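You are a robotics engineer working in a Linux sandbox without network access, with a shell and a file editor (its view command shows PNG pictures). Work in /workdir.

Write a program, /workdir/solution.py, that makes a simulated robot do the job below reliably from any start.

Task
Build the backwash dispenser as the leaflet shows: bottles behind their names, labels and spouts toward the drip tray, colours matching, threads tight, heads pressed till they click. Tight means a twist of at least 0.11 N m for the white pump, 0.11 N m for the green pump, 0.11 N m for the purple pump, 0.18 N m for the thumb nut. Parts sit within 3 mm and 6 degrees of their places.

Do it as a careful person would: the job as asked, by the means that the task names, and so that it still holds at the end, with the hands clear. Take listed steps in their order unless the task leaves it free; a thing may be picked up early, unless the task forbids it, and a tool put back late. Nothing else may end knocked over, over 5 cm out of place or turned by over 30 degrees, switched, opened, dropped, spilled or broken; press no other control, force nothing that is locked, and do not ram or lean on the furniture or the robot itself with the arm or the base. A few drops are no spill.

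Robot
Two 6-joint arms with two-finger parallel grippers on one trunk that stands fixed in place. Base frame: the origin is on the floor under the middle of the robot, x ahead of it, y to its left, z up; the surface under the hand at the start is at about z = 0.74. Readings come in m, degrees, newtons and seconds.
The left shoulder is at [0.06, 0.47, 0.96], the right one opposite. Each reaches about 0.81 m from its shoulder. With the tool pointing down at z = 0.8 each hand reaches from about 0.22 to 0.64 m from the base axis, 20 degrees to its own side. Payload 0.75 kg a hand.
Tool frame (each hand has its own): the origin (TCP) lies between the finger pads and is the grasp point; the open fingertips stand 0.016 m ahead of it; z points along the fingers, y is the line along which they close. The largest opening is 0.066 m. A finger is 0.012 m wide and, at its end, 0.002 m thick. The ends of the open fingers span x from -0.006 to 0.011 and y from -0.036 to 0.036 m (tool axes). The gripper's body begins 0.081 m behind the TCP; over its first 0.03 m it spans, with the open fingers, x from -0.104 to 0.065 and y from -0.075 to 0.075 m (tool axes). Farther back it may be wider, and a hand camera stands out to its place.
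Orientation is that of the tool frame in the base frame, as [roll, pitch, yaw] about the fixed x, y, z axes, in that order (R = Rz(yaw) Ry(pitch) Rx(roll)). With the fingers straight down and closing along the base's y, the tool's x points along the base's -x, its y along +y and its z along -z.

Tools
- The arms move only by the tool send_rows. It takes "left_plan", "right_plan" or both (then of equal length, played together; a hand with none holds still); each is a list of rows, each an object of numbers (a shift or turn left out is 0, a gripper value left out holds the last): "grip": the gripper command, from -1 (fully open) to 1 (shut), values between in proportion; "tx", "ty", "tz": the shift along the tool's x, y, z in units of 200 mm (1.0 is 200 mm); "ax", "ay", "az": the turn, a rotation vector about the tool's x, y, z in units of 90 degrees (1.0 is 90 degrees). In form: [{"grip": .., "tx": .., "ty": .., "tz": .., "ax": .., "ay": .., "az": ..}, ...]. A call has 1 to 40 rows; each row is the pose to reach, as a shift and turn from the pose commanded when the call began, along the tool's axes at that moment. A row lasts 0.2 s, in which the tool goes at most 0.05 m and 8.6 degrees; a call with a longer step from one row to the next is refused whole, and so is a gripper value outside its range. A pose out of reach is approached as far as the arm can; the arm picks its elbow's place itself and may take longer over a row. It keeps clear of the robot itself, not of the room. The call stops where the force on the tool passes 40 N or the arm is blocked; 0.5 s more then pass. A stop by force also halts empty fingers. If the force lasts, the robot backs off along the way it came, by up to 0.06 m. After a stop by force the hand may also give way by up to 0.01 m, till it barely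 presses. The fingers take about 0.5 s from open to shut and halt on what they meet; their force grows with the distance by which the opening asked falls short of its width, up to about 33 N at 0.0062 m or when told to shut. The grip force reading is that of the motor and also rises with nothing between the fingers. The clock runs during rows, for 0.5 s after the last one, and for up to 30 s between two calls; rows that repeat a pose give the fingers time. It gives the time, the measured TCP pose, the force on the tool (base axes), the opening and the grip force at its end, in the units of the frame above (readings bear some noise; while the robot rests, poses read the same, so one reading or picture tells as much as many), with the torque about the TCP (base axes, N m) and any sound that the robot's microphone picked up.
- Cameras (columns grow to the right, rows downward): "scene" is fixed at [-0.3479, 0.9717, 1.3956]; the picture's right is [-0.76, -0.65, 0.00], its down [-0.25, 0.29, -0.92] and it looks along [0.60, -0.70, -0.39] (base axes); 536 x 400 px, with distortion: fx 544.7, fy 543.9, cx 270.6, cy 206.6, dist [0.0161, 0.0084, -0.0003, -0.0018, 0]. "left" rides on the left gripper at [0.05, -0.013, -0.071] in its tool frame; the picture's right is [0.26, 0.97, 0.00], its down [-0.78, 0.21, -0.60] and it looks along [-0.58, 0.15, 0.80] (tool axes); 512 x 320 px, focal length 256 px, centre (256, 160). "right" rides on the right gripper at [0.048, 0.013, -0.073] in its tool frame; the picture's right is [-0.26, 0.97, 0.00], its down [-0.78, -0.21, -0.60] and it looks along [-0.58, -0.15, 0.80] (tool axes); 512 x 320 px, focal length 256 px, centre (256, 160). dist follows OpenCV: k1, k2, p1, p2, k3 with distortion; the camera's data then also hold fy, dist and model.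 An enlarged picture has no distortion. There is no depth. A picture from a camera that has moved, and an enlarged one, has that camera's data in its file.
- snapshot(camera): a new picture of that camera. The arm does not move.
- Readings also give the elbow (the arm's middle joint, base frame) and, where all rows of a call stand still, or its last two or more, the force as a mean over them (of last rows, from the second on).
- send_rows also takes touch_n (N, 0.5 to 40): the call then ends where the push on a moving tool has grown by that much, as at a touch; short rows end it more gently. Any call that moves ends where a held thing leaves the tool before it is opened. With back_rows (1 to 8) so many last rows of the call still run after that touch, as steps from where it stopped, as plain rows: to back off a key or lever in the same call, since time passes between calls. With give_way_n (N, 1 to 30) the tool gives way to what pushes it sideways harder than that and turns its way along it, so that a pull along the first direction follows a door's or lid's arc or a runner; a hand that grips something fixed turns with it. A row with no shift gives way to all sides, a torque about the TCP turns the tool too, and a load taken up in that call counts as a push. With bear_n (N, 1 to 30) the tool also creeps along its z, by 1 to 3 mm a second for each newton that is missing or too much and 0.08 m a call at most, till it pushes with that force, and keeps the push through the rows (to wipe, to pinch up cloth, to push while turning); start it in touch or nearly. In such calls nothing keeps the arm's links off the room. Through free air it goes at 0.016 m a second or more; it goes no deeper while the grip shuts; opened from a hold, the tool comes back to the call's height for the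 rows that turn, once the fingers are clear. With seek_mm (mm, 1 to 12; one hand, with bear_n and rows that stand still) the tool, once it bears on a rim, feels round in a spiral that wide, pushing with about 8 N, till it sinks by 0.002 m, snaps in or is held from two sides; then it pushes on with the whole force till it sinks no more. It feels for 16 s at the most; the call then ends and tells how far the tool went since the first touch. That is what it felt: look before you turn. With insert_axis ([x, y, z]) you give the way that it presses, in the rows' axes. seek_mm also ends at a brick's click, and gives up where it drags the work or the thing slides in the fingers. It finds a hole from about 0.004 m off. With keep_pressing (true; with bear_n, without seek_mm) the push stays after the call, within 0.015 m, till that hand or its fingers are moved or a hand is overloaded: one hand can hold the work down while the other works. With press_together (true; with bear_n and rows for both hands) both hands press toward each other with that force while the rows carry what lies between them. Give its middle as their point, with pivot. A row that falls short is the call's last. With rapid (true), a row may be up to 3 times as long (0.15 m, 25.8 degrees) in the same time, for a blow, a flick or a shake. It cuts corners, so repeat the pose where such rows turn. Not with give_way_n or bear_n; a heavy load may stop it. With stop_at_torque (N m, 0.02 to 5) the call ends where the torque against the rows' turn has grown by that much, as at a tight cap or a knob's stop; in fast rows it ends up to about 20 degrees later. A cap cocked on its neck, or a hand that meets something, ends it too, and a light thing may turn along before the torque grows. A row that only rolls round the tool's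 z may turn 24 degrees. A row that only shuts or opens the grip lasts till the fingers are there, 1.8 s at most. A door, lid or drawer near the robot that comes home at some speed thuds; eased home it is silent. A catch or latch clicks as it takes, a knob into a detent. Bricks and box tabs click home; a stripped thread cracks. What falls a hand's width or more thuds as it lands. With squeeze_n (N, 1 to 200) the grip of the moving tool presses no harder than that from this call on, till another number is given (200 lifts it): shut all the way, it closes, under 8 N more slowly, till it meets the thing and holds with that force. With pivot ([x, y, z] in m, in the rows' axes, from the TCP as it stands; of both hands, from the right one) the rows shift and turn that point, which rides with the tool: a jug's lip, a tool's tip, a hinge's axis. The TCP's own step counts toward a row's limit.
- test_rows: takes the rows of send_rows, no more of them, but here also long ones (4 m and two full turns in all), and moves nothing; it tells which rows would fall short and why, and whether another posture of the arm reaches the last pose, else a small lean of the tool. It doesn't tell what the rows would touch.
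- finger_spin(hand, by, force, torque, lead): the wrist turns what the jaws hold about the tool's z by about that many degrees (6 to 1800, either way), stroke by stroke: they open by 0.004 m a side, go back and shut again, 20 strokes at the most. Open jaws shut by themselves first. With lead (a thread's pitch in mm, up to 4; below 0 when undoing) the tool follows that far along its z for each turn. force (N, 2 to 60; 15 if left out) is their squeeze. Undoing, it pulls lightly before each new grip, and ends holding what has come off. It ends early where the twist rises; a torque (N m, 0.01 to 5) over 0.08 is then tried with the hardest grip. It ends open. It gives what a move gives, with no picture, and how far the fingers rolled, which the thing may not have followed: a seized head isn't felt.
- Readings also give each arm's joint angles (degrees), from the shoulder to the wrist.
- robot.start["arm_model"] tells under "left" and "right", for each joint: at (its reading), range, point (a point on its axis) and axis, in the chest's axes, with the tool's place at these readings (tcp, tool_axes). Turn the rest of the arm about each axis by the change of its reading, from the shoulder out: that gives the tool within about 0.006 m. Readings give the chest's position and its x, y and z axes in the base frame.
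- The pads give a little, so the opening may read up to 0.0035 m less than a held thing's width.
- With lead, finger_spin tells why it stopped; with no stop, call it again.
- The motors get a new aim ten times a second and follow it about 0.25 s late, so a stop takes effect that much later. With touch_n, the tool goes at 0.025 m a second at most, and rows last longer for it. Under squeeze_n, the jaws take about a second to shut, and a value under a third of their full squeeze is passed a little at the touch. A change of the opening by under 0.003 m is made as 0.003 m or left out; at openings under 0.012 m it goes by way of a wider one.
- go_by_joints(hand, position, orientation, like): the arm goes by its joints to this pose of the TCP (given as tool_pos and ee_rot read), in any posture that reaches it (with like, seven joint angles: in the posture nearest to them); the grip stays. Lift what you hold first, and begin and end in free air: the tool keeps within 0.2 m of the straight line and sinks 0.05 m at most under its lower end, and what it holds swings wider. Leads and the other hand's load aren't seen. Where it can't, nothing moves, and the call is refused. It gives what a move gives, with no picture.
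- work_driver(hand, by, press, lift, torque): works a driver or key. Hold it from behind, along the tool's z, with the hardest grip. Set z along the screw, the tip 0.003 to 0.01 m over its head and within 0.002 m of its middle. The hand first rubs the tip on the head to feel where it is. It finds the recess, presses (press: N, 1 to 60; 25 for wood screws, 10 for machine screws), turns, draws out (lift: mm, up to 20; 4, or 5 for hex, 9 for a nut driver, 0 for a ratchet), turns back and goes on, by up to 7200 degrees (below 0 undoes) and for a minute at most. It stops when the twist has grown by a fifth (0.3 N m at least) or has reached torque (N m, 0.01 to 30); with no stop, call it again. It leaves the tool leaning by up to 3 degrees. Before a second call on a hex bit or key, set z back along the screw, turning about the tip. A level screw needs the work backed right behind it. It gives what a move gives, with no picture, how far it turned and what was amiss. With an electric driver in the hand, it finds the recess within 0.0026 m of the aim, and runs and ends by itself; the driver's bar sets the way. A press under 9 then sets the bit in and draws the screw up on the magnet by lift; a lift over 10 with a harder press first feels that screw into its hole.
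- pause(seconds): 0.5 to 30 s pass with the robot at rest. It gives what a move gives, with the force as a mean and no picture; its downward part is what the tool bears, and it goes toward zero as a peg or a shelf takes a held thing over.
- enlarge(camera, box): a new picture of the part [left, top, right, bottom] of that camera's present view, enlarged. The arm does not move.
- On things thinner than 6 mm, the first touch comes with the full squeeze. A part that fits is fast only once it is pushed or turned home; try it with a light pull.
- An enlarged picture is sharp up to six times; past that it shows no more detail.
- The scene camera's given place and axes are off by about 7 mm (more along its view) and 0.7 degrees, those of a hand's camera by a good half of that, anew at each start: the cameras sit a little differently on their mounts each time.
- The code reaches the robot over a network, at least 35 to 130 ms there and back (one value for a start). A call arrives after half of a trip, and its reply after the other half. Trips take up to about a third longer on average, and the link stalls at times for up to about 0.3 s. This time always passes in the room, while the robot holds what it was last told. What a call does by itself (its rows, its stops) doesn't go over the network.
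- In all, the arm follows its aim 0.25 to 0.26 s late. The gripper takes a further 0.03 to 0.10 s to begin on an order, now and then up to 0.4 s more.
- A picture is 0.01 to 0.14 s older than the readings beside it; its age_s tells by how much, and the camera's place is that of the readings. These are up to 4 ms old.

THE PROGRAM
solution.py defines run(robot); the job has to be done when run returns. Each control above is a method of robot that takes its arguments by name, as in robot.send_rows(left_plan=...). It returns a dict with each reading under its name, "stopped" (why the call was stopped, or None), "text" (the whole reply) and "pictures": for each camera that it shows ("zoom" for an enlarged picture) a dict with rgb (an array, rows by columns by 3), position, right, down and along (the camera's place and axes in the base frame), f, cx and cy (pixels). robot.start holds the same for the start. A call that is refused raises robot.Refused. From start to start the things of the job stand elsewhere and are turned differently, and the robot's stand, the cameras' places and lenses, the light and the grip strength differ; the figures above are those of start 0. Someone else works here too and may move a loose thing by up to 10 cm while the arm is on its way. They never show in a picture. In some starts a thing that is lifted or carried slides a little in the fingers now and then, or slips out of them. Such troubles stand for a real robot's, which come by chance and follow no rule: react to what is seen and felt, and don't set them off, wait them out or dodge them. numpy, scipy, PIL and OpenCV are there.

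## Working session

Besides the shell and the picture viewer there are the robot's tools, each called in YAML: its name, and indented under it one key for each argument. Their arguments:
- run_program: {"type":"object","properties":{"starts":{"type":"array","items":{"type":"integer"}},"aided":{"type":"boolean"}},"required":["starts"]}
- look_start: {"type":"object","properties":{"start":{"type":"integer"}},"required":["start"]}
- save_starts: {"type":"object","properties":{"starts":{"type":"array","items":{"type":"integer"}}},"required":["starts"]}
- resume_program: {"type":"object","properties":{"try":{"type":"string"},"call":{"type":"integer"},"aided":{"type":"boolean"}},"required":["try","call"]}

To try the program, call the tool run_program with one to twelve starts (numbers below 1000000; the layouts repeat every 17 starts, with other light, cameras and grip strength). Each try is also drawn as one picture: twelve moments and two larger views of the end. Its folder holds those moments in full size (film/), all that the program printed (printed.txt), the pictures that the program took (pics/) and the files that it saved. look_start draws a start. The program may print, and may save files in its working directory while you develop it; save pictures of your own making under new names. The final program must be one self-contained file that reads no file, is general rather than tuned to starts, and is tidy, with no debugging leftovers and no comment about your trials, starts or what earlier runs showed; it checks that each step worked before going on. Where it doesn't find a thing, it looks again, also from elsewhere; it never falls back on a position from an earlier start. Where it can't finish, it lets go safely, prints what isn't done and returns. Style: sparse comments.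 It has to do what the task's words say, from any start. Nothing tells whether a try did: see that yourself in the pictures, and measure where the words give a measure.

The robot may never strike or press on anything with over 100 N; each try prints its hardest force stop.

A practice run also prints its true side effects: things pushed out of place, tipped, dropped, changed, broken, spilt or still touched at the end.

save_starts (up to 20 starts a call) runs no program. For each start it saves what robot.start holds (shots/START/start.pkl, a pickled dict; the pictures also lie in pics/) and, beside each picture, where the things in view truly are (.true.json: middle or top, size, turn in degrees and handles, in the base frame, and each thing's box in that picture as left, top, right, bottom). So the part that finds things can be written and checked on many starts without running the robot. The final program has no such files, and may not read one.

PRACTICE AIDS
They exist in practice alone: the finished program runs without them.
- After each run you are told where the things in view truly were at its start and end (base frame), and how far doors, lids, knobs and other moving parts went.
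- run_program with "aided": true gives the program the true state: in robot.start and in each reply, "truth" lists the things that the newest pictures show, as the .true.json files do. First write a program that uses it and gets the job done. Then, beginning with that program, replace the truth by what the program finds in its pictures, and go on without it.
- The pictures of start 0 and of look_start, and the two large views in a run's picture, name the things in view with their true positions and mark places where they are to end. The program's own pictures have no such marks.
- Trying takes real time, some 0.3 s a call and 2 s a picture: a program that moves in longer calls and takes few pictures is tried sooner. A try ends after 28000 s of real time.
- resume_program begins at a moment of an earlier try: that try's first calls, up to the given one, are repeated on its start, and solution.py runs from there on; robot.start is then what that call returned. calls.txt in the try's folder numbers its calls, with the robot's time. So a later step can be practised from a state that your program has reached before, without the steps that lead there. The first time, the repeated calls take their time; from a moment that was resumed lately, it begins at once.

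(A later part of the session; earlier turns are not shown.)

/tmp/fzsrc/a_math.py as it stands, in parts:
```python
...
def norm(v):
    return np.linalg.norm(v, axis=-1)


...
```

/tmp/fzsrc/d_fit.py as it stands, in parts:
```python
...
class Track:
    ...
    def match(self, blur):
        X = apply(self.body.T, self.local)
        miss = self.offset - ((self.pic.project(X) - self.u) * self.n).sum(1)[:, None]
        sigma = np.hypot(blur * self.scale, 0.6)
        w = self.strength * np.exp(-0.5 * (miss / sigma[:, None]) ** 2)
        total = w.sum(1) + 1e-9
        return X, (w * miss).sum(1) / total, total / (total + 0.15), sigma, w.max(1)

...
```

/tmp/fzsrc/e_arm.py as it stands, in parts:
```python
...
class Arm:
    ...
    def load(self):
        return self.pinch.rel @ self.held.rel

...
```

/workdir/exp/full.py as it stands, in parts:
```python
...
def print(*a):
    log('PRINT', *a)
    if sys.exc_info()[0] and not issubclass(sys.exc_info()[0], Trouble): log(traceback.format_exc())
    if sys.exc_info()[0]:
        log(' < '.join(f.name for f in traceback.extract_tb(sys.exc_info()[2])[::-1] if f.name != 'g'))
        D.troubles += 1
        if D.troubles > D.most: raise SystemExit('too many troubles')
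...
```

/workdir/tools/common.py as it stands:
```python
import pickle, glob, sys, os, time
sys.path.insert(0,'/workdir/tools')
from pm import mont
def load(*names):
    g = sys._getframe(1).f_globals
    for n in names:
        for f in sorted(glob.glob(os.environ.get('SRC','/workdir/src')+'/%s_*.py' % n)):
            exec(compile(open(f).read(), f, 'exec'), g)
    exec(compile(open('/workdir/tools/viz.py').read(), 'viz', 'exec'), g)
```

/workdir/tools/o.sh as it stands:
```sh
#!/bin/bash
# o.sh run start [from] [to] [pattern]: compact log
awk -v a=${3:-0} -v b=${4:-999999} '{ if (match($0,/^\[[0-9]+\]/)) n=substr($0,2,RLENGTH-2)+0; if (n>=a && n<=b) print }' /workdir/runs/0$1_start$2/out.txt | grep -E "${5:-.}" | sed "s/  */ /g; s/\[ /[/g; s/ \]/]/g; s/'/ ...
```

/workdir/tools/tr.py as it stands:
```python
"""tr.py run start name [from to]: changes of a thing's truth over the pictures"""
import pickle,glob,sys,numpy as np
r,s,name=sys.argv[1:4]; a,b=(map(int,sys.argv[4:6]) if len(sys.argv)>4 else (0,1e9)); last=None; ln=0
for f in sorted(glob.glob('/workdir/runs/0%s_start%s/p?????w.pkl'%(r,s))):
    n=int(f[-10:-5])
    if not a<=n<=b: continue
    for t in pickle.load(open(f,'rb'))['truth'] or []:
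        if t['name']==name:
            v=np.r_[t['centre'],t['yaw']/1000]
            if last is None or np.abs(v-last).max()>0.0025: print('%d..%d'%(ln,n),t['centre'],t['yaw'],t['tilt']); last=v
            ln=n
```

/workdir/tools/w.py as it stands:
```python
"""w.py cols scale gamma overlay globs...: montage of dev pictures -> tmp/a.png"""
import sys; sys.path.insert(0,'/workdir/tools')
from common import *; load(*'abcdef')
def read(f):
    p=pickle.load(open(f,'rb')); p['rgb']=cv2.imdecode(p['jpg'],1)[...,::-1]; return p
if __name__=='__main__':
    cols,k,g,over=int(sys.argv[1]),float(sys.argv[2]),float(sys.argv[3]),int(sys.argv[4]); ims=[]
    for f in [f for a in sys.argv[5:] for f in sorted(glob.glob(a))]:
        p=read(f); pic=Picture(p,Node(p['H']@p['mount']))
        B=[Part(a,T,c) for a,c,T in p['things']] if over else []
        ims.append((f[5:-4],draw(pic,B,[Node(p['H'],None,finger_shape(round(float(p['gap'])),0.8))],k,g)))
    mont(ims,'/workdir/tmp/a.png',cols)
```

```bash
cd /workdir && python tools/w.py 3 1 0.8 1 runs/035_start128/p00438w.pkl runs/035_start128/p00440w.pkl runs/035_start128/p00442w.pkl runs/035_start128/p00446w.pkl runs/035_start128/p00447z.pkl runs/035_start128/p00452w.pkl runs/035_start128/p00453z.pkl runs/035_start128/p00456w.pkl runs/035_start128/p00457z.pkl; python tools/tr.py 35 128 'purple bottle' 380 470 | head -30; grep -n "^\[4[123]" runs/035_start128/out.txt | cut -c1-200 | head -30
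```

```text
129:[410] measure ('0.96 24', '[1.11 0.08 0.24] mm [ 0.19 -0.82 -0.17] deg', 'sd', '[0.67 0.26 0.28] mm [1.24 0.62 0.56] deg', 'gap 51.0', array([ 0.,  0., -3.]))
130:[412] measure ('0.95 25', '[ 0.13 -0.01  0.02] mm [ 0.24  0.08 -0.07] deg', 'sd', '[0.68 0.27 0.28] mm [1.14 0.62 0.55] deg', 'gap 51.0', array([ 0. ,  0.5, -3.4]))
131:[414] measure ('0.96 25', '[-0.42  0.01 -0.05] mm [-0.3   0.46  0.01] deg', 'sd', '[0.66 0.25 0.28] mm [1.17 0.61 0.53] deg', 'gap 51.0', array([ 0.1, -0.3, -2.6]))
132:[416] measure ('0.96 27', '[-2.07 -0.3   5.6 ] mm [-0.96 -3.27 -0.19] deg', 'sd', '[0.56 0.22 0.31] mm [0.93 0.66 0.43] deg', 'gap 51.0', array([-0.5,  0.6, -3. ]))
133:[418] measure ('0.91 28', '[-0.14 -0.05 -0.4 ] mm [0.44 0.39 0.19] deg', 'sd', '[0.57 0.24 0.31] mm [1.01 0.68 0.53] deg', 'gap 51.0', array([ 0.9, -1.4,  0. ]))
134:[438] plan ==== purple bottle right cost 2.2 relay grasp [  3.3   1.2 116. ] yaw -160.0 tilt 180.0 lean 0/0 q [47. 38. 73.  2. 70. 32.] [49. 39. 71.  2. 71. 34.]
```

View /workdir/tmp/a.png

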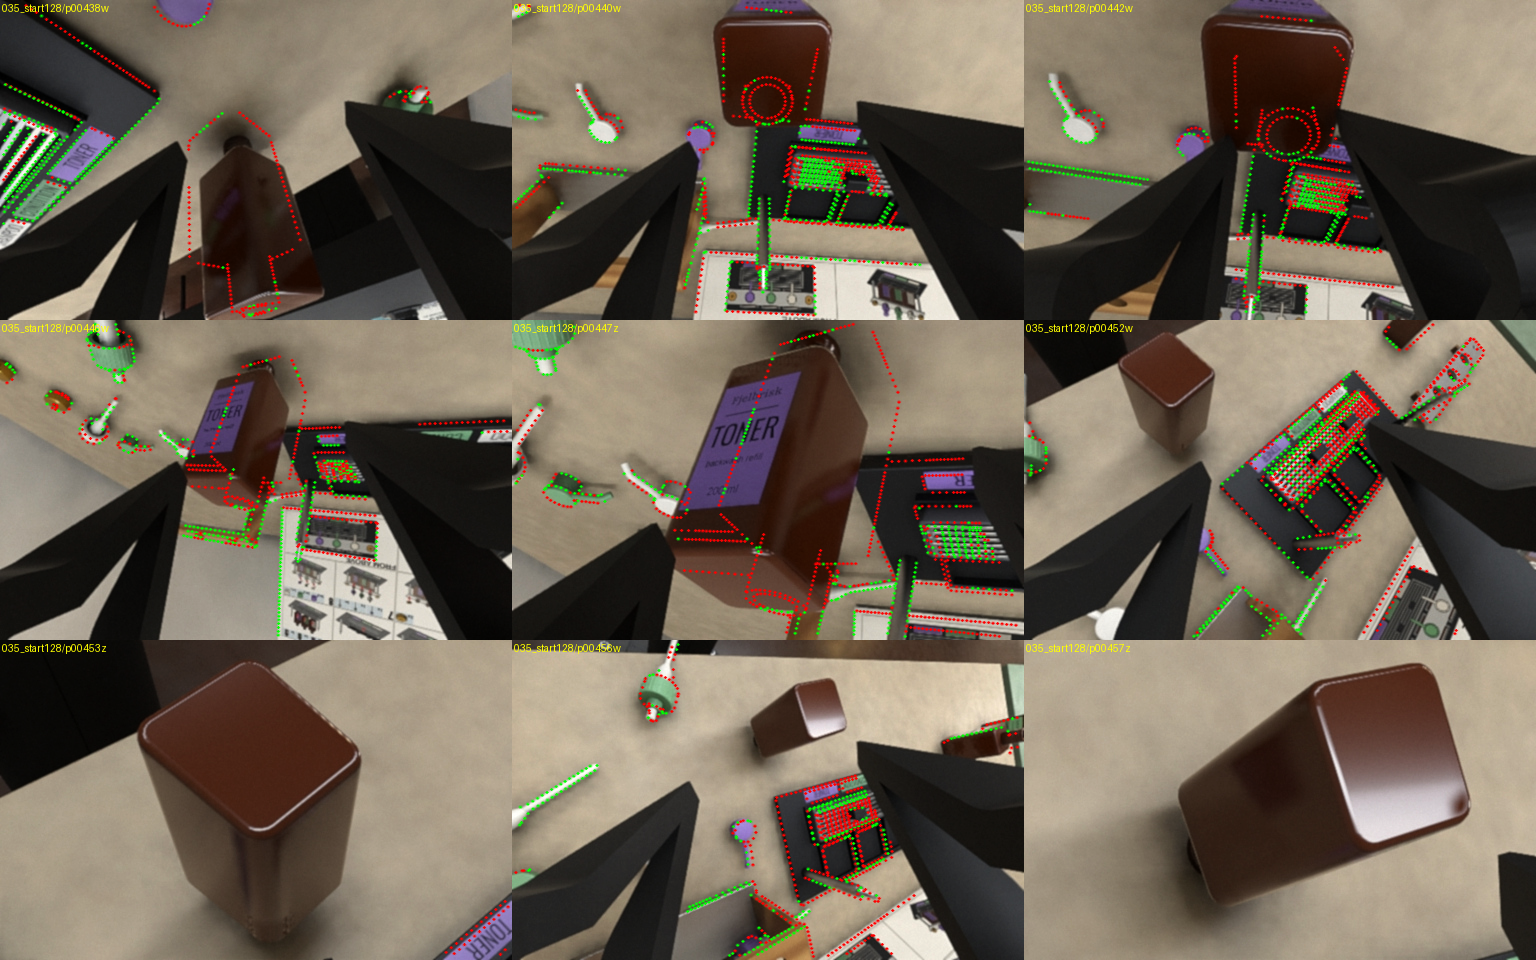

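```bash
cd /workdir && W=170 tools/o.sh 35 128 270 404 | cut -c1-170 | head -60; cat tools/tr.py
```

```text
[272] discover (left, 270, [purple bottle])
[275] discover (left, 274, [purple bottle])
[280] discover (left, 277, [purple bottle])
[284] discover (right, 283, [purple bottle])
[290] discover (right, 286, [purple bottle])
[294] discover (right, 292, [purple bottle])
[297] discover (right, 296, [purple bottle])
[299] discover (right, 299, [purple bottle])
[302] discover (left, 302, [purple bottle])
[305] discover (left, 304, [purple bottle])
[309] discover (left, 307, [purple bottle])
[312] discover (right, 312, [purple bottle])
[314] discover (right, 314, [purple bottle])
[317] discover (right, 316, [purple bottle])
[321] discover (left, 320, [purple bottle])
[324] recheck (True, purple head, False, [494.4 -150.8 740.] yaw 174.0 tilt 0.0)
[328] recheck (True, green pump, False, [319.7 -199.2 755.8] yaw -30.0 tilt 75.5)
[331] recheck (True, white head, False, [492.6 -248.1 740.] yaw 13.1 tilt 0.0)
[334] recheck (True, green head, False, [473.9 -353.7 740.] yaw -101.7 tilt 0.0)
[337] recheck (True, white pump, False, [426.6 -367.3 756.5] yaw -66.1 tilt 86.7)
[344] discover (right, 339, [purple bottle, nut])
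[344] recheck (False, nut, False, [374.7 -381.2 740.] yaw -0.0 tilt 0.0)
[347] recheck (True, nut, False, [317.7 -408.2 740.] yaw 0.0 tilt 0.0)
[350] recheck (True, purple pump, False, [630.1 -180. 765.5] yaw -101.6 tilt 75.3)
[353] discover (right, 352, [purple bottle, nut])
[355] discover (right, 355, [purple bottle, nut])
[359] discover (left, 358, [nut])
[361] discover (left, 361, [nut])
[363] discover (left, 363, [nut])
[365] discover (left, 365, [nut])
[367] discover (left, 367, [nut])
[369] discover (left, 369, [nut])
[371] discover (left, 371, [nut])
[374] discover (right, 374, [nut])
[376] discover (right, 376, [nut])
[378] discover (right, 378, [nut])
[378] PRINT Trouble: cannot find: [nut].
[378] survey < regain < fetch < bring < install < attempt
[381] discover (right, 380, [])
[385] recheck (True, purple bottle, True, [496.9 305.8 764.7] yaw 11.2 tilt 89.7)
[385] plan ==== purple bottle left cost 8.9 relay grasp [-0.8 2.2 116.8] yaw 110.0 tilt 112.5 lean 30/68 q [-43. 56. 61. 33. 73. 24.] [-45. 51. 73. -85. 52. 119.]
[387] track (False, purple bottle, 0.45 22, [-0.45 1.09 0.15] mm [-0.06 0.53 -0.77] deg, [-0.01 -0. 0.19] mm [0. -0. -0.] deg)
[387] take (False, purple bottle, gap 66.0 of 24.6, [-1.51 1.7 -53.83] mm [0.17 0.06 -0.14] deg)
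[390] recheck (True, purple bottle, False, [497.3 306.5 764.] yaw 10.4 tilt 88.9)
[390] plan ==== purple bottle left cost 6.9 relay grasp [-0.8 2.2 116.8] yaw 110.0 tilt 112.5 lean 29/68 q [-43. 55. 63. 33. 71. 24.] [-45. 51. 73. -85. 52. 119.]
[392] track (False, purple bottle, 0.52 27, [12.54 -3.18 -10.18] mm [2.93 -3.32 2.25] deg, [0.01 -0.13 -0.76] mm [0.02 0.02 -0.02] deg)
[392] take (False, purple bottle, gap 66.0 of 24.6, [-1.3 -0.38 -51.3] mm [0.18 0.39 0.11] deg)
[396] discover (left, 394, [])
[396] recheck (False, purple bottle, False, [497.2 304.9 764.1] yaw -52.1 tilt 88.8)
[399] recheck (True, purple bottle, False, [497.6 304.6 766.9] yaw 105.2 tilt 90.4)
[399] plan ==== purple bottle left cost 10.1 relay grasp [-7.9 0. 52.1] yaw 180.0 tilt 112.5 lean 23/68 q [-33. 54. 62. 19. 82. 44.] [-47. 55. 80. -104. 44. 136.]
[401] track (True, purple bottle, 0.70 35, [-0.54 -1.43 -1.12] mm [-0.6 1.68 0.48] deg, [-0.01 0.01 0.06] mm [-0. -0. 0.] deg)
[403] track (True, purple bottle, 0.75 36, [2.72 1.06 1.02] mm [0.5 -1.65 1.9] deg, [0.01 -0. -0.05] mm [0. -0. 0.] deg)
"""tr.py run start name [from to]: changes of a thing's truth over the pictures"""
import pickle,glob,sys,numpy as np
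r,s,name=sys.argv[1:4]; a,b=(map(int,sys.argv[4:6]) if len(sys.argv)>4 else (0,1e9)); last=None; ln=0
for f in sorted(glob.glob('/workdir/runs/0%s_start%s/p?????w.pkl'%(r,s))):
    n=int(f[-10:-5])
    if not a<=n<=b: continue
    for t in pickle.load(open(f,'rb'))['truth'] or []:
        if t['name']==name:
            v=np.r_[t['centre'],t['yaw']/1000]
            if last is None or np.abs(v-last).max()>0.0025: print('%d..%d'%(ln,n),t['centre'],t['yaw'],t['tilt']); last=v
            ln=n
```

```bash
cd /workdir && d=runs/035_start128; python tools/w.py 3 1 0.8 1 $d/p00270w.pkl $d/p00271z.pkl $d/p00277w.pkl $d/p00278z.pkl $d/p00358w.pkl $d/p00359z.pkl $d/p00387w.pkl $d/p00392w.pkl $d/p00399z.pkl $d/p00401w.pkl $d/p00408w.pkl $d/p00418w.pkl; python - <<'E'
import pickle
p=pickle.load(open('/workdir/runs/035_start128/p00401w.pkl','rb'))
print([t for t in p['truth'] if 'bottle' in t['name']])
E
```

```text
[{'name': 'shampoo refill bottle', 'centre': [0.483, 0.363, 0.802], 'size': [0.052, 0.052, 0.124], 'yaw': -84.0, 'tilt': 0, 'foot_top_z': [0.74, 0.864]}, {'name': 'conditioner refill bottle', 'centre': [0.483, 0.546, 0.802], 'size': [0.052, 0.052, 0.124], 'yaw': -23.0, 'tilt': 0, 'foot_top_z': [0.74, 0.864]}, {'name': 'toner refill bottle', 'centre': [0.501, 0.273, 0.766], 'size': [0.052, 0.052, 0.124], 'yaw': 105.0, 'tilt': 90, 'foot_top_z': [0.74, 0.792]}]
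```

View /workdir/tmp/a.png

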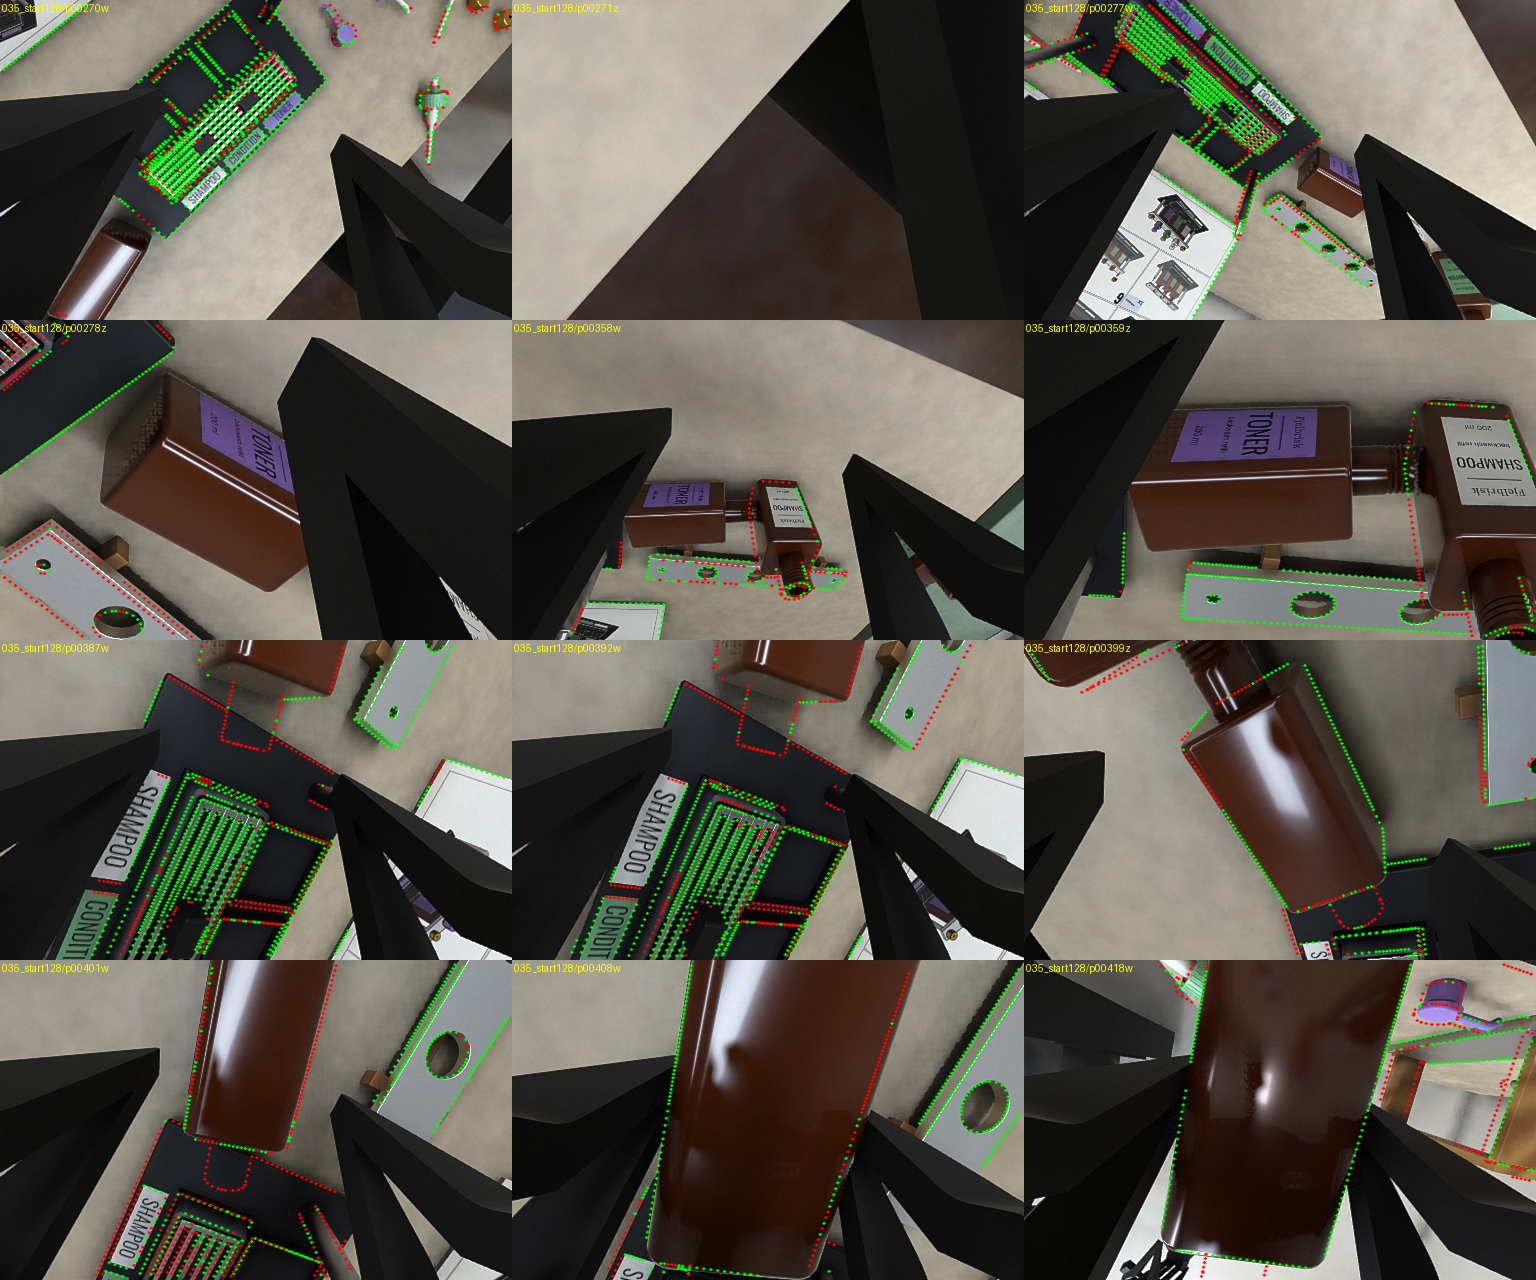

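```bash
cd /workdir && W=200 tools/o.sh 35 124 | tail -42 | cut -c1-200 | head -30; echo; W=200 tools/o.sh 35 127 170 215 | cut -c1-220
```

```text
[106] recheck (True, purple bottle, False, [503.2 278.7 739.9] yaw 12.7 tilt 0.0)
[110] recheck (True, green bottle, False, [413.3 491.6 740.] yaw 43.7 tilt 0.1)
[112] recheck (True, bar, False, [628.3 368.4 754.] yaw 179.7 tilt 0.0)
[116] recheck (True, nut, False, [364.8 -400. 740.] yaw 0.0 tilt 0.0)
[119] recheck (True, nut, False, [419. -210.7 740.] yaw -0.0 tilt 0.0)
[122] recheck (True, purple pump, False, [408.7 -31.8 755.8] yaw -87.7 tilt 87.0)
[125] recheck (True, green pump, False, [655.7 61.5 755.9] yaw -67.3 tilt 87.2)
[125] STEP explore True () clock 185.8 real 134
[125] checkpoint 125
[128] find_hand ([-1.8 -1.27 -0.41] mm [-0.04 -0.09 0.07] deg, stand 0.91/50)
[130] find_hand ([0.1 0.84 -0.04] mm [-0.03 -0.02 0.02] deg, stand 0.94/46)
[138] haul ([-0.47 -4.97 0.28] mm [-0.35 0.29 -3.64] deg, ([-2.8, 1.4, 0.7]), np.float64(12.6))
[143] find_stand (right, 0.89, [-1.24 -2.04 -3.12] mm [-0.31 0.37 0.03] deg, [526.9 41.7 740.] yaw 6.7 tilt 0.0)
[146] find_hand ([-2.77 0.69 -0.25] mm [-0.18 -0.24 -0.17] deg, stand 0.94/124)
[148] find_hand ([0.08 0.48 0.29] mm [-0.1 0.12 0.04] deg, stand 0.89/94)
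[155] haul ([-1.87 3.41 0.34] mm [0.09 0.41 1.68] deg, ([2.2, 2. , -0.2]), np.float64(12.6))
[160] find_stand (left, 0.90, [1.43 3.4 -0.1] mm [-0.03 0.16 -0.2] deg, [518.2 35.1 740.] yaw 2.7 tilt 0.0)
[160] plan ==== green pump left cost 15.9 relay grasp [-9.9 1.8 -95.4] yaw -10.0 tilt 37.5 lean 56/57 q [-15. 64. 60. -75. 49. 95.] [37. 36. 134. -68. 61. 158.]
[163] track (True, green pump, 0.87 37, [2.85 0.29 2.8] mm [-0.2 1.59 -0.] deg, [-0.09 0. 1.11] mm [-0. -0.01 0.] deg)
[165] track (True, green pump, 0.91 23, [-0.71 0.14 -1.5] mm [-0.03 -1.22 -0.] deg, [-0.01 0. 0.24] mm [0. 0. 0.] deg)
[167] take (True, green pump, gap 3.9 of 5.4, [-0.76 -0.04 0.02] mm [-0.25 -0.14 0.09] deg)
[169] measure (0.63 2, [-1.93 -0.08 1.35] mm [0.62 6.94 0.38] deg, sd, [1.48 0.68 2.09] mm [1.59 1. 1.8] deg, gap 3.9, ([-1.2, 0.1, -2.4]))
[169] PRINT Trouble: the green pump cannot be put down.
[169] lay_down < set_aside < clear_stand < attempt
[171] measure (0.76 3, [1.64 -0.1 -1.24] mm [-0.08 0.68 -0.11] deg, sd, [2.42 0.69 2.47] mm [1.35 1.55 1.7] deg, gap 3.9, ([2.8, -1.1, -2.8]))
[171] PRINT Trouble: the green pump cannot be put down.
[171] lay_down < free_hand < attempt
[173] measure (0.66 4, [-0.18 -0.11 0.26] mm [0.06 -1.23 -0.01] deg, sd, [2.25 0.68 1.85] mm [1.33 1.03 1.69] deg, gap 3.9, ([6.3, -2.7, -3.]))
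[175] measure (0.83 10, [-10.4 0.05 4.63] mm [-0.66 6.25 -0.43] deg, sd, [1.78 0.51 1.47] mm [1.24 0.56 1.62] deg, gap 3.9, ([-2.2, -1.1, 2.3]))
[175] PRINT Trouble: the green pump cannot be put down.

[171] track (True, tray, 0.94 52, [0.99 -1.59 -2.22] mm [0.11 3.08 -0.02] deg, [0.02 -0.02 -0.15] mm [0. 0. 0.] deg)
[178] take (False, tray, gap 65.8 of 46.0, [-2.06 6.14 -49.96] mm [-0.54 -0.4 -0.15] deg)
[182] discover (left, 180, [])
[182] recheck (False, tray, False, [499.8 66.8 759.3] yaw 7.0 tilt 0.8)
[185] recheck (True, tray, False, [530.6 77.9 755.5] yaw 6.2 tilt 5.9)
[185] plan ==== tray left cost 6.4 direct grasp [-6.2 103.7 21.7] yaw -0.0 tilt 165.0 lean 10/15 q [-36. 47. 72. 10. 59. 132.] [-36. 44. 80. 13. 48. 126.]
[188] track (True, tray, 0.91 54, [-1.06 0.53 0.24] mm [-3.01 4.76 0.24] deg, [0.02 -0.11 0.1] mm [0.01 0.01 -0.] deg)
[190] track (True, tray, 0.98 42, [1.32 2.12 -7.75] mm [0.01 0.86 -0.1] deg, [0.03 0. -0.71] mm [-0.01 0. -0.] deg)
[192] take (True, tray, gap 2.9 of 2.5, [0.25 -0.03 -0.16] mm [-0.12 -0.21 0.16] deg)
[194] measure (0.95 22, [1.69 0.43 3.53] mm [-1.52 4.53 -0.93] deg, sd, [0.95 0.3 1.82] mm [1.15 3.9 0.62] deg, gap 2.9, ([14.2, -10.2, -21.9]))
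[195] * send_rows stopped in row 3 (left hand): the arm was blocked; the commanded pose is now the measured None
[195] PRINT Trouble: the left arm was stopped on its way: stopped in row 3 (left hand): the arm was blocked; the commanded pose is now the measured one.
[195] travel < travel < go < carry < bring < install < attempt
[196] * send_rows stopped in row 7 (left hand): the held thing left the tool; the commanded pose is now the None
[196] PRINT Trouble: the tray slipped out.
[196] send < send < follow < slide < lift < attempt
[197] PRINT Trouble: the tray slipped out.
[197] send < send < follow < travel < travel < go < carry < lay_down < free_hand < attempt
[203] discover (left, 202, [])
[206] recheck (True, tray, True, [450.5 22.4 754.2] yaw 9.0 tilt 11.9)
[206] plan ==== tray left cost 5.0 direct grasp [0. -16.5 23.8] yaw -90.0 tilt 150.0 lean 32/30 q [-48. 47. 79. -19. 26. -130.] [-34. 56. 59. -32. 51. -114.]
[208] track (True, tray, 0.87 66, [1.78 -10.95 -7.25] mm [0.36 -5.26 0.17] deg, [0.02 0.01 -0.44] mm [-0. -0. -0.] deg)
[210] track (True, tray, 0.98 54, [0.41 -0.46 0.11] mm [-0.05 -1.3 -0.05] deg, [-0.02 0.01 0.01] mm [-0. -0. -0.] deg)
[214] take (True, tray, gap 44.9 of 46.0, [-0.24 -0.03 0.37] mm [-0.28 -0.31 -0.14] deg)
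```

```bash
cd /workdir && sed -n '1,/^class Space/p' src/f_plan.py; sed -n '/^class Fit/,/^def search/p' src/d_fit.py
```

```text
# ---------------------------------------------------------------- planning

PAD = 3.5       # mm from the TCP to the middle of the pads, along the tool's x
LET_GO = 9      # mm by which the fingers open to let go
TRUNK = 0.178, 0.95     # x and z of the robot's own crossbeam
STRIDE = np.array([1.5, 1.5, 2, 4, 4, 6])       # degrees of each joint that move the hand about as far
MAKESHIFT = 2   # the cost of a grasp that only serves to fetch a pump


def pinch(point, R, depth):
    return shift(*np.array(point) * MM) @ R @ shift(-PAD * MM, 0, -depth * MM)


@functools.lru_cache
def grasps(kind):
    """Hand poses in the part's frame, the widths held, the openings to come with, and the costs."""
    out = []

    def around(z, width, depth, most, cost=0, spare=18):
        for azimuth, tilt in itertools.product(range(0, 360, 10), np.arange(-most, most + 1, 7.5)):
            out.append((pinch((0, 0, z), pointing(azimuth, tilt), depth), width, width + spare, cost))

    def across(z, width, depth, places, skews=(0,), cost=0):
        for y, azimuth, tilt, skew in itertools.product(both(places), (90, -90), range(-55, 56, 5), both(skews)):
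            out.append((pinch((0, y, z), turn(EY, skew) @ pointing(azimuth, tilt), depth), width, width + 16,
                        (y / 45) ** 2 + (skew / 7) ** 2 + cost))

    def endwise(y, z, width, depth, cost):
        for place, azimuth, tilt in itertools.product(pm(y), (0, 180), range(-50, 51, 5)):
            out.append((pinch((0, place, z), pointing(azimuth, tilt), depth), width, width + 16, cost))

    def both(values):
        return sorted({*values, *np.negative(values)})

    if kind == 'pump':
        around(11, 33.4, 8, 142.5, spare=14)
        for z, width in ((-13, 15), (-50, 5.4), (-70, 5.4), (-88, 5.4)):
            around(z, width, 12, 142.5, MAKESHIFT + abs(z) / 40, spare=14)
        for azimuth, side in itertools.product(range(0, 360, 5), (90, -90)):
            out.append((pinch((0, 0, 9.7), pointing(azimuth, 90, side), 24.5), 19.4, 32, MAKESHIFT))
    elif kind == 'holder':
        for y, z, side, tilt, roll in itertools.product(pm(90.6), (40, 50, 60), pm(1), range(40, 81, 5), (0, 180)):
            out.append((pinch((-12 * side, y, z), pointing(0, tilt * side, roll), 5), 7.4, 26, 0))
    elif kind == 'tray':
        across(13, 46, 10, (0, 25, 50, 75))
        across(16, 46, 11, (0, 25), cost=1.5)
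        endwise(103.7, 12, 2.5, 11, 4)
    elif kind == 'grid':
        across(23, 14, 8, (35,))
        endwise(35, 23, 24, 8, 1.5)
    elif kind == 'bar':
        across(4, 42, 6, (0, 35, 52), (0, 5, 10))
        across(5.8, 42, 13, (0, 35, 52), cost=1)
    elif kind == 'bottle':
        around(112, 24.6, 4, 75)
        for z, azimuth, tilt in itertools.product((45, 72), range(0, 360, 90), np.arange(-135, 136, 7.5)):
            out.append((pinch((0, 0, z), pointing(azimuth, tilt), 10), 52, WIDEST, 5))
    elif kind == 'nut':
        around(12, 27, 9, 60)
        around(9, 27, 11, 150, 6)
    else:
        around(13, 25.6, 8, 60)
        out = [(G, width, gap, 5 * G[0, 1] ** 4) for G, width, gap, _ in out]       # fingers clear of the spout
        around(6, 21.8, 11, 150, 6)
    return [np.array(column) for column in zip(*out)]


def tilt_of(T):
    return np.arccos(np.clip(T[..., 2, 2], -1, 1)) / DEG


class Space:
class Fit:
    """Moves the free nodes (node: prior covariance) till the bodies' edges meet those in the pictures."""

    def __init__(self, pics, bodies, free, others=(), reach=4.0, priors=None, pairs=None):
        self.nodes = list(free)
        priors = {**{node: node.rel for node in free}, **(priors or {})}
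        others = list(dict.fromkeys([*bodies, *others]))
        P = np.zeros((6 * len(free),) * 2)
        for i, node in enumerate(free):
            P[6 * i:6 * i + 6, 6 * i:6 * i + 6] = np.linalg.inv(free[node])
        self.H = P
        for span, blurs in ((reach, np.geomspace(reach / 2, 0.4, 7)), (1.5, (0.4, 0.3, 0.2, 0.2, 0.2))):
            tracks = [Track(pic, body, others, span) for pic, body in pairs or itertools.product(pics, bodies)]
            self.tracks = [t for t in tracks if len(t.local)]
            for blur in blurs if free else ():
                H = P
                b = P @ np.concatenate([twist(inv(node.rel) @ priors[node]) for node in free])
                for track in self.tracks:
                    dH, db = track.equations(self.nodes, blur)
                    H, b = H + dH, b + db
                for node, d in zip(free, np.linalg.solve(H, b).reshape(-1, 6)):
                    node.rel = node.rel @ untwist(d)
                self.H = H
        self.seen, self.found = {}, {}
        for track in self.tracks:
            hit = np.minimum(track.match(0.35)[4] / 0.4, 1)
            self.seen[track.body] = self.seen.get(track.body, 0) + track.weight.sum()
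            self.found[track.body] = self.found.get(track.body, 0) + balanced(track.weight, track.n) @ hit

    def score(self, body):
        """The share of the body's visible edges that the pictures bear out."""
        return self.found.get(body, 0) / (self.seen.get(body, 0) + 1.0)

    def cov(self, node):
        i = 6 * self.nodes.index(node)
        return np.linalg.inv(self.H)[i:i + 6, i:i + 6]


def edge_maps(pic, level):
    """How strongly each place of the reduced picture shows an edge: 16 signed, then 8 unsigned directions."""
    if level not in pic.maps:
        tone = pic.tone
        if level > 1:
            tone = cv2.resize(tone, None, fx=1 / level, fy=1 / level, interpolation=cv2.INTER_AREA)
        g = (cv2.Sobel(tone, cv2.CV_32F, 1, 0) + 1j * cv2.Sobel(tone, cv2.CV_32F, 0, 1)) / 8
        g = np.take_along_axis(g, np.abs(g).argmax(2)[..., None], 2)[..., 0]
        m = np.abs(g) + 1e-9
        strength = m * m / (m * m + 0.025 ** 2) * (0.6 + 0.4 * m / (m + 0.08))
        maps = [strength * np.maximum((g * np.exp(-1j * np.pi * k / 8)).real / m, 0) ** 8 for k in range(16)]
        maps += [np.maximum(maps[k], maps[k + 8]) for k in range(8)]
        cross = cv2.getStructuringElement(cv2.MORPH_CROSS, (3, 3))
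        pic.maps[level] = np.array([cv2.GaussianBlur(cv2.dilate(m.astype(np.float32), cross), (0, 0), 0.7)
                                    for m in maps])
    return pic.maps[level]


def level_for(pic, X, grain):
    """How far to reduce the picture for a pixel to span some mm at X."""
    return 2 ** int(np.clip(np.round(np.log2(grain * pic.f * MM / max(pic.local(X)[2], 0.03) / 1.5)), 0, 4))


def layers(n, pol):
    k = np.round(np.arctan2(n[:, 1], n[:, 0]) * 8 / np.pi).astype(int)
    return np.where(pol == 0, 16 + k % 8, (k + 8 * (pol < 0)) % 16)


def distinct(found, shape, apart, keep):
    best, ends = [], np.array([shape.lo, shape.hi])
    for score, T in sorted(found, key=lambda f: -f[0]):
        if len(best) < keep and all(norm(apply(T, ends) - apply(B, ends)).max() > apart * MM for _, B in best):
            best.append((score, T))
    return best


def sweep(pics, body, poses, shifts, others, keep=4, grain=1.2):
    """Tries each pose with each shift against the edges in several pictures; gives the best."""
    home, found = body.rel, []
    for body.T in poses:
        total, mass = np.zeros(len(shifts)), 1.0
        for pic in pics:
            level = level_for(pic, body.middle, grain)
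            local, n, pol, weight, _ = outline(pic, body, others, 4.0 * level, -8 * level)
            if len(local) > 5:
                maps, u = edge_maps(pic, level), pic.project(apply(body.T, local) + shifts[:, None])
                x, y = np.clip((u + 0.5) // level, 0, np.array(maps.shape[:0:-1]) - 1).astype(int).transpose(2, 0, 1)
                total += np.where(pic.inside(u), maps[layers(n, pol), y, x], 0.4) @ balanced(weight, n)
                mass += weight.sum()
        found += [(total[k] / mass, shift(*shifts[k]) @ body.T) for k in np.argsort(-total)[:12]]
    body.rel = home
    return [T for _, T in distinct(found, body.shape, 3 * grain, keep)]


def search(pic, body, poses, reach, others=(), grain=2.0, keep=4, on_table=True):
```

```bash
cd /workdir && d=runs/035_start124; python tools/w.py 3 1 0.8 1 $d/p00163w.pkl $d/p00165w.pkl $d/p00169w.pkl $d/p00171w.pkl $d/p00173w.pkl $d/p00175w.pkl; python - <<'E'
import pickle
for n in (163,165,169,171,173,175):
    p=pickle.load(open('/workdir/runs/035_start124/p%05dw.pkl'%n,'rb'))
    print(n,[t for t in p['truth'] if 'green pump' == t['name']], p['H'][:3,3].round(3), p['q'].round())
E
for r in runs/03[0-4]_start{56,73,90,107}; do [ -d $r ] && echo $r && grep -h "plan ====.*pump" $r/out.txt | cut -c1-170; done
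```

```text
163 [{'name': 'green pump', 'centre': [0.645, 0.09, 0.755], 'size': [0.034, 0.034, 0.139], 'yaw': 112.0, 'tilt': 88, 'foot_top_z': [0.735, 0.775]}] [0.621 0.178 0.81 ] [-13.  55.  67. -73.  51.  93.]
165 [{'name': 'green pump', 'centre': [0.645, 0.09, 0.755], 'size': [0.034, 0.034, 0.139], 'yaw': 112.0, 'tilt': 88, 'foot_top_z': [0.735, 0.775]}] [0.617 0.158 0.781] [-15.  59.  64. -72.  49.  92.]
169 [{'name': 'green pump', 'centre': [0.655, 0.1, 0.802], 'size': [0.034, 0.034, 0.139], 'yaw': 111.0, 'tilt': 87, 'foot_top_z': [0.782, 0.822]}] [0.633 0.161 0.805] [-14.  59.  60. -71.  51.  88.]
171 [{'name': 'green pump', 'centre': [0.655, 0.1, 0.806], 'size': [0.034, 0.034, 0.139], 'yaw': 113.0, 'tilt': 87, 'foot_top_z': [0.786, 0.826]}] [0.633 0.161 0.81 ] [-14.  58.  60. -70.  51.  88.]
173 [{'name': 'green pump', 'centre': [0.656, 0.1, 0.813], 'size': [0.034, 0.034, 0.139], 'yaw': 125.0, 'tilt': 87, 'foot_top_z': [0.793, 0.834]}] [0.634 0.16  0.817] [-14.  58.  60. -70.  51.  88.]
175 [{'name': 'green pump', 'centre': [0.36, 0.409, 0.807], 'size': [0.034, 0.034, 0.139], 'yaw': 121.0, 'tilt': 79, 'foot_top_z': [0.777, 0.838]}] [0.335 0.47  0.803] [ 39.  32. 135. -68.  70. 156.]
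runs/030_start56
[165] plan ==== green pump left cost 10.6 relay grasp [-11.   0. -94.] yaw 0.0 tilt 45.0 lean 49/49 q [-18.  59.  65. -68.  40.  96.] [ 14.  55.  74. -33.  92. 149.]
[849] plan ==== green pump left cost 1.6 direct grasp [-8.1  0.  14.2] yaw -0.0 tilt 135.0 lean 41/45 q [ -36.   31.  124.   61.   47. -145.] [-46.  42.  72.  36.  31. 12
[898] plan ==== green pump left cost 1.8 direct grasp [-5.2  0.  18. ] yaw 180.0 tilt 120.0 lean 21/60 q [-44.  52.  67. -14.  80. -26.] [ -51.   45.   75.   76.   36. -1
[1016] plan ==== purple pump right cost 2.3 direct grasp [-8.  -1.4 14.2] yaw 10.0 tilt 135.0 lean 42/45 q [  41.   42.   97.   81.   27. -120.] [  46.   43.   71.  -38. 
[1141] plan ==== white pump right cost 1.8 relay grasp [-8.4  0.   8.6] yaw -0.0 tilt 97.5 lean 5/4 q [ -8.  55.  59.   5.  63. -25.] [ 54.  47.  74.  -1.  61. 127.]
[1158] plan ==== white pump left cost 1.8 direct grasp [-8.7  0.  12. ] yaw -0.0 tilt 120.0 lean 26/60 q [-58.  48.  76. -10.  30.  12.] [-50.  44.  78.  72.  52.  71.]
```

View /workdir/tmp/a.png

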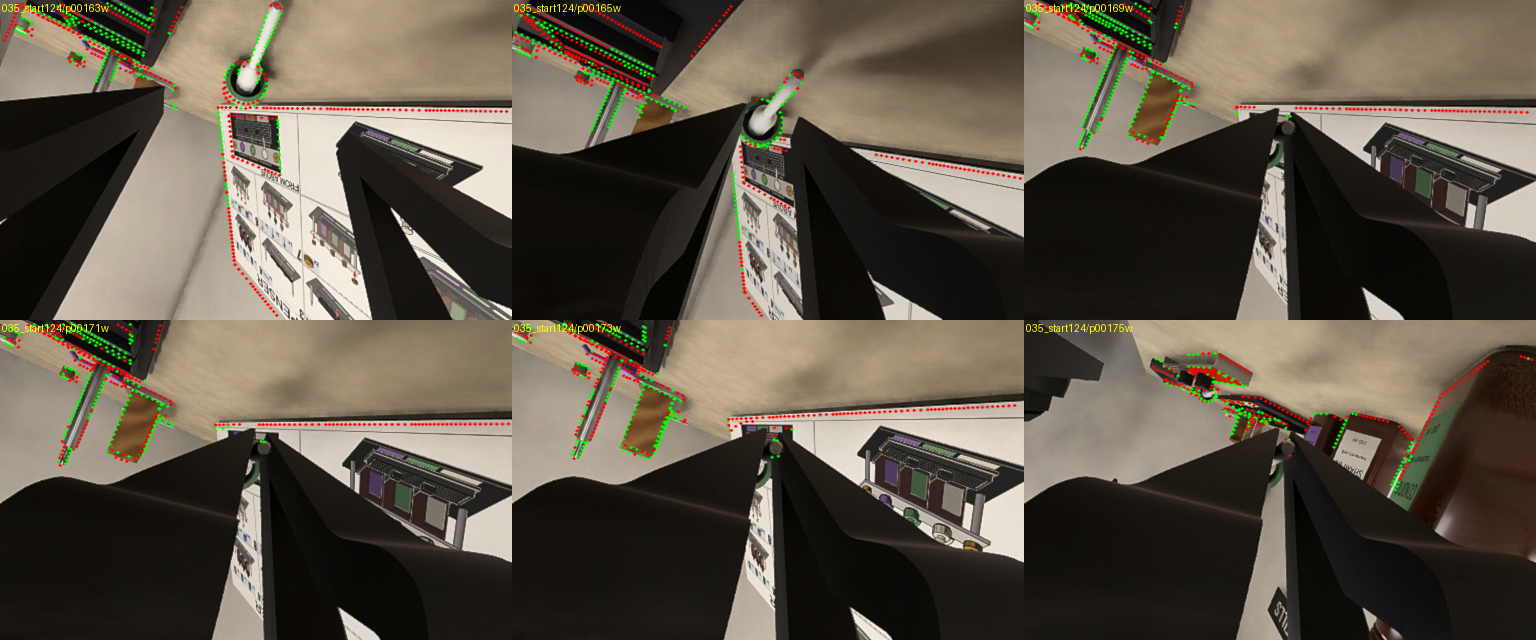

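```bash
cd /workdir && python - <<'E'
import glob,re,numpy as np,collections
S=collections.defaultdict(list)
for f in glob.glob('runs/03[2345]_start*/out.txt'):
    kind=None
    for l in open(f):
        m=re.match(r'\[(\d+)\] plan ==== (?:white |green |purple )?(\w+)',l)
        if m: kind=m[2]
        m=re.match(r"\[(\d+)\] measure \('([\d.]+) (\d+)', '\[(.*?)\] mm \[(.*?)\] deg",l)
        if m:
            d=np.linalg.norm(np.array(m[4].split(),float)); a=np.linalg.norm(np.array(m[5].split(),float))
            S[kind].append((float(m[2]),int(m[3]),d,a,f[5:-8],m[1]))
for k,v in S.items():
    A=np.array([x[:4] for x in v]); me=(A[:,0]-.5)*np.sqrt(A[:,1])
    print(k,len(v),'seen',np.percentile(A[:,1],[0,2,10,50]),'merit',np.percentile(me,[0,2,10,50]).round(2))
    for x,m in zip(v,me):
        if m<1.3 and x[0]>.55 and (x[2]>3 or x[3]>4): print('    ',np.round(x[:4],2),x[4:],round(m,2))
E
```

```text
pump 705 seen [ 2. 21. 24. 48.] merit [-0.15  1.47  1.89  2.62]
     [0.63 2.   2.36 6.98] ('035_start124', '169') 0.18
     [ 0.83 10.   11.38  6.3 ] ('035_start124', '175') 1.04
tray 179 seen [ 17.    19.56  28.   130.  ] merit [1.59 1.82 2.08 3.95]
grid 197 seen [ 24.    25.92  28.   186.  ] merit [0.76 1.47 1.85 3.91]
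     [ 0.6  58.   16.2   5.13] ('033_start115', '294') 0.76
     [ 0.66 50.   11.76  6.66] ('032_start97', '268') 1.13
bottle 549 seen [16. 22. 24. 63.] merit [1.46 1.75 1.99 3.02]
bar 144 seen [ 39.   39.   42.  118.5] merit [1.78 2.01 2.28 4.39]
nut 339 seen [11. 11. 12. 16.] merit [0.73 1.2  1.37 1.56]
     [ 0.86 12.    3.95  4.5 ] ('034_start120', '529') 1.25
     [ 0.86 12.   11.3  30.53] ('034_start120', '531') 1.25
     [ 0.83 14.    2.05 10.99] ('034_start120', '631') 1.23
     [ 0.7  14.   14.77 23.91] ('033_start116', '571') 0.75
     [ 0.76 17.    3.85  7.43] ('035_start132', '689') 1.07
head 459 seen [ 7. 11. 15. 18.] merit [0.35 1.16 1.36 1.74]
     [0.84 9.   2.82 7.86] ('032_start100', '1340') 1.02
     [ 0.59 15.    3.21 23.15] ('033_start108', '704') 0.35
     [ 0.81 16.    1.09  4.3 ] ('033_start108', '974') 1.24
     [ 0.82 15.    1.05  4.42] ('033_start108', '1045') 1.24
     [ 0.91 10.    2.3  13.26] ('034_start119', '1384') 1.3
     [ 0.84 10.    7.02  2.88] ('034_start119', '1462') 1.08
     [ 0.89  7.    1.84 25.1 ] ('034_start119', '1532') 1.03
     [ 0.8  16.    1.55 12.  ] ('034_start119', '1548') 1.2
     [ 0.85 12.    2.09 11.03] ('035_start135', '1570') 1.21
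     [ 0.79 17.    3.72  8.47] ('033_start118', '1340') 1.2
     [ 0.8  15.    3.19  4.02] ('032_start94', '1470') 1.16
     [ 0.79 17.    4.04 11.2 ] ('035_start132', '1619') 1.2
```

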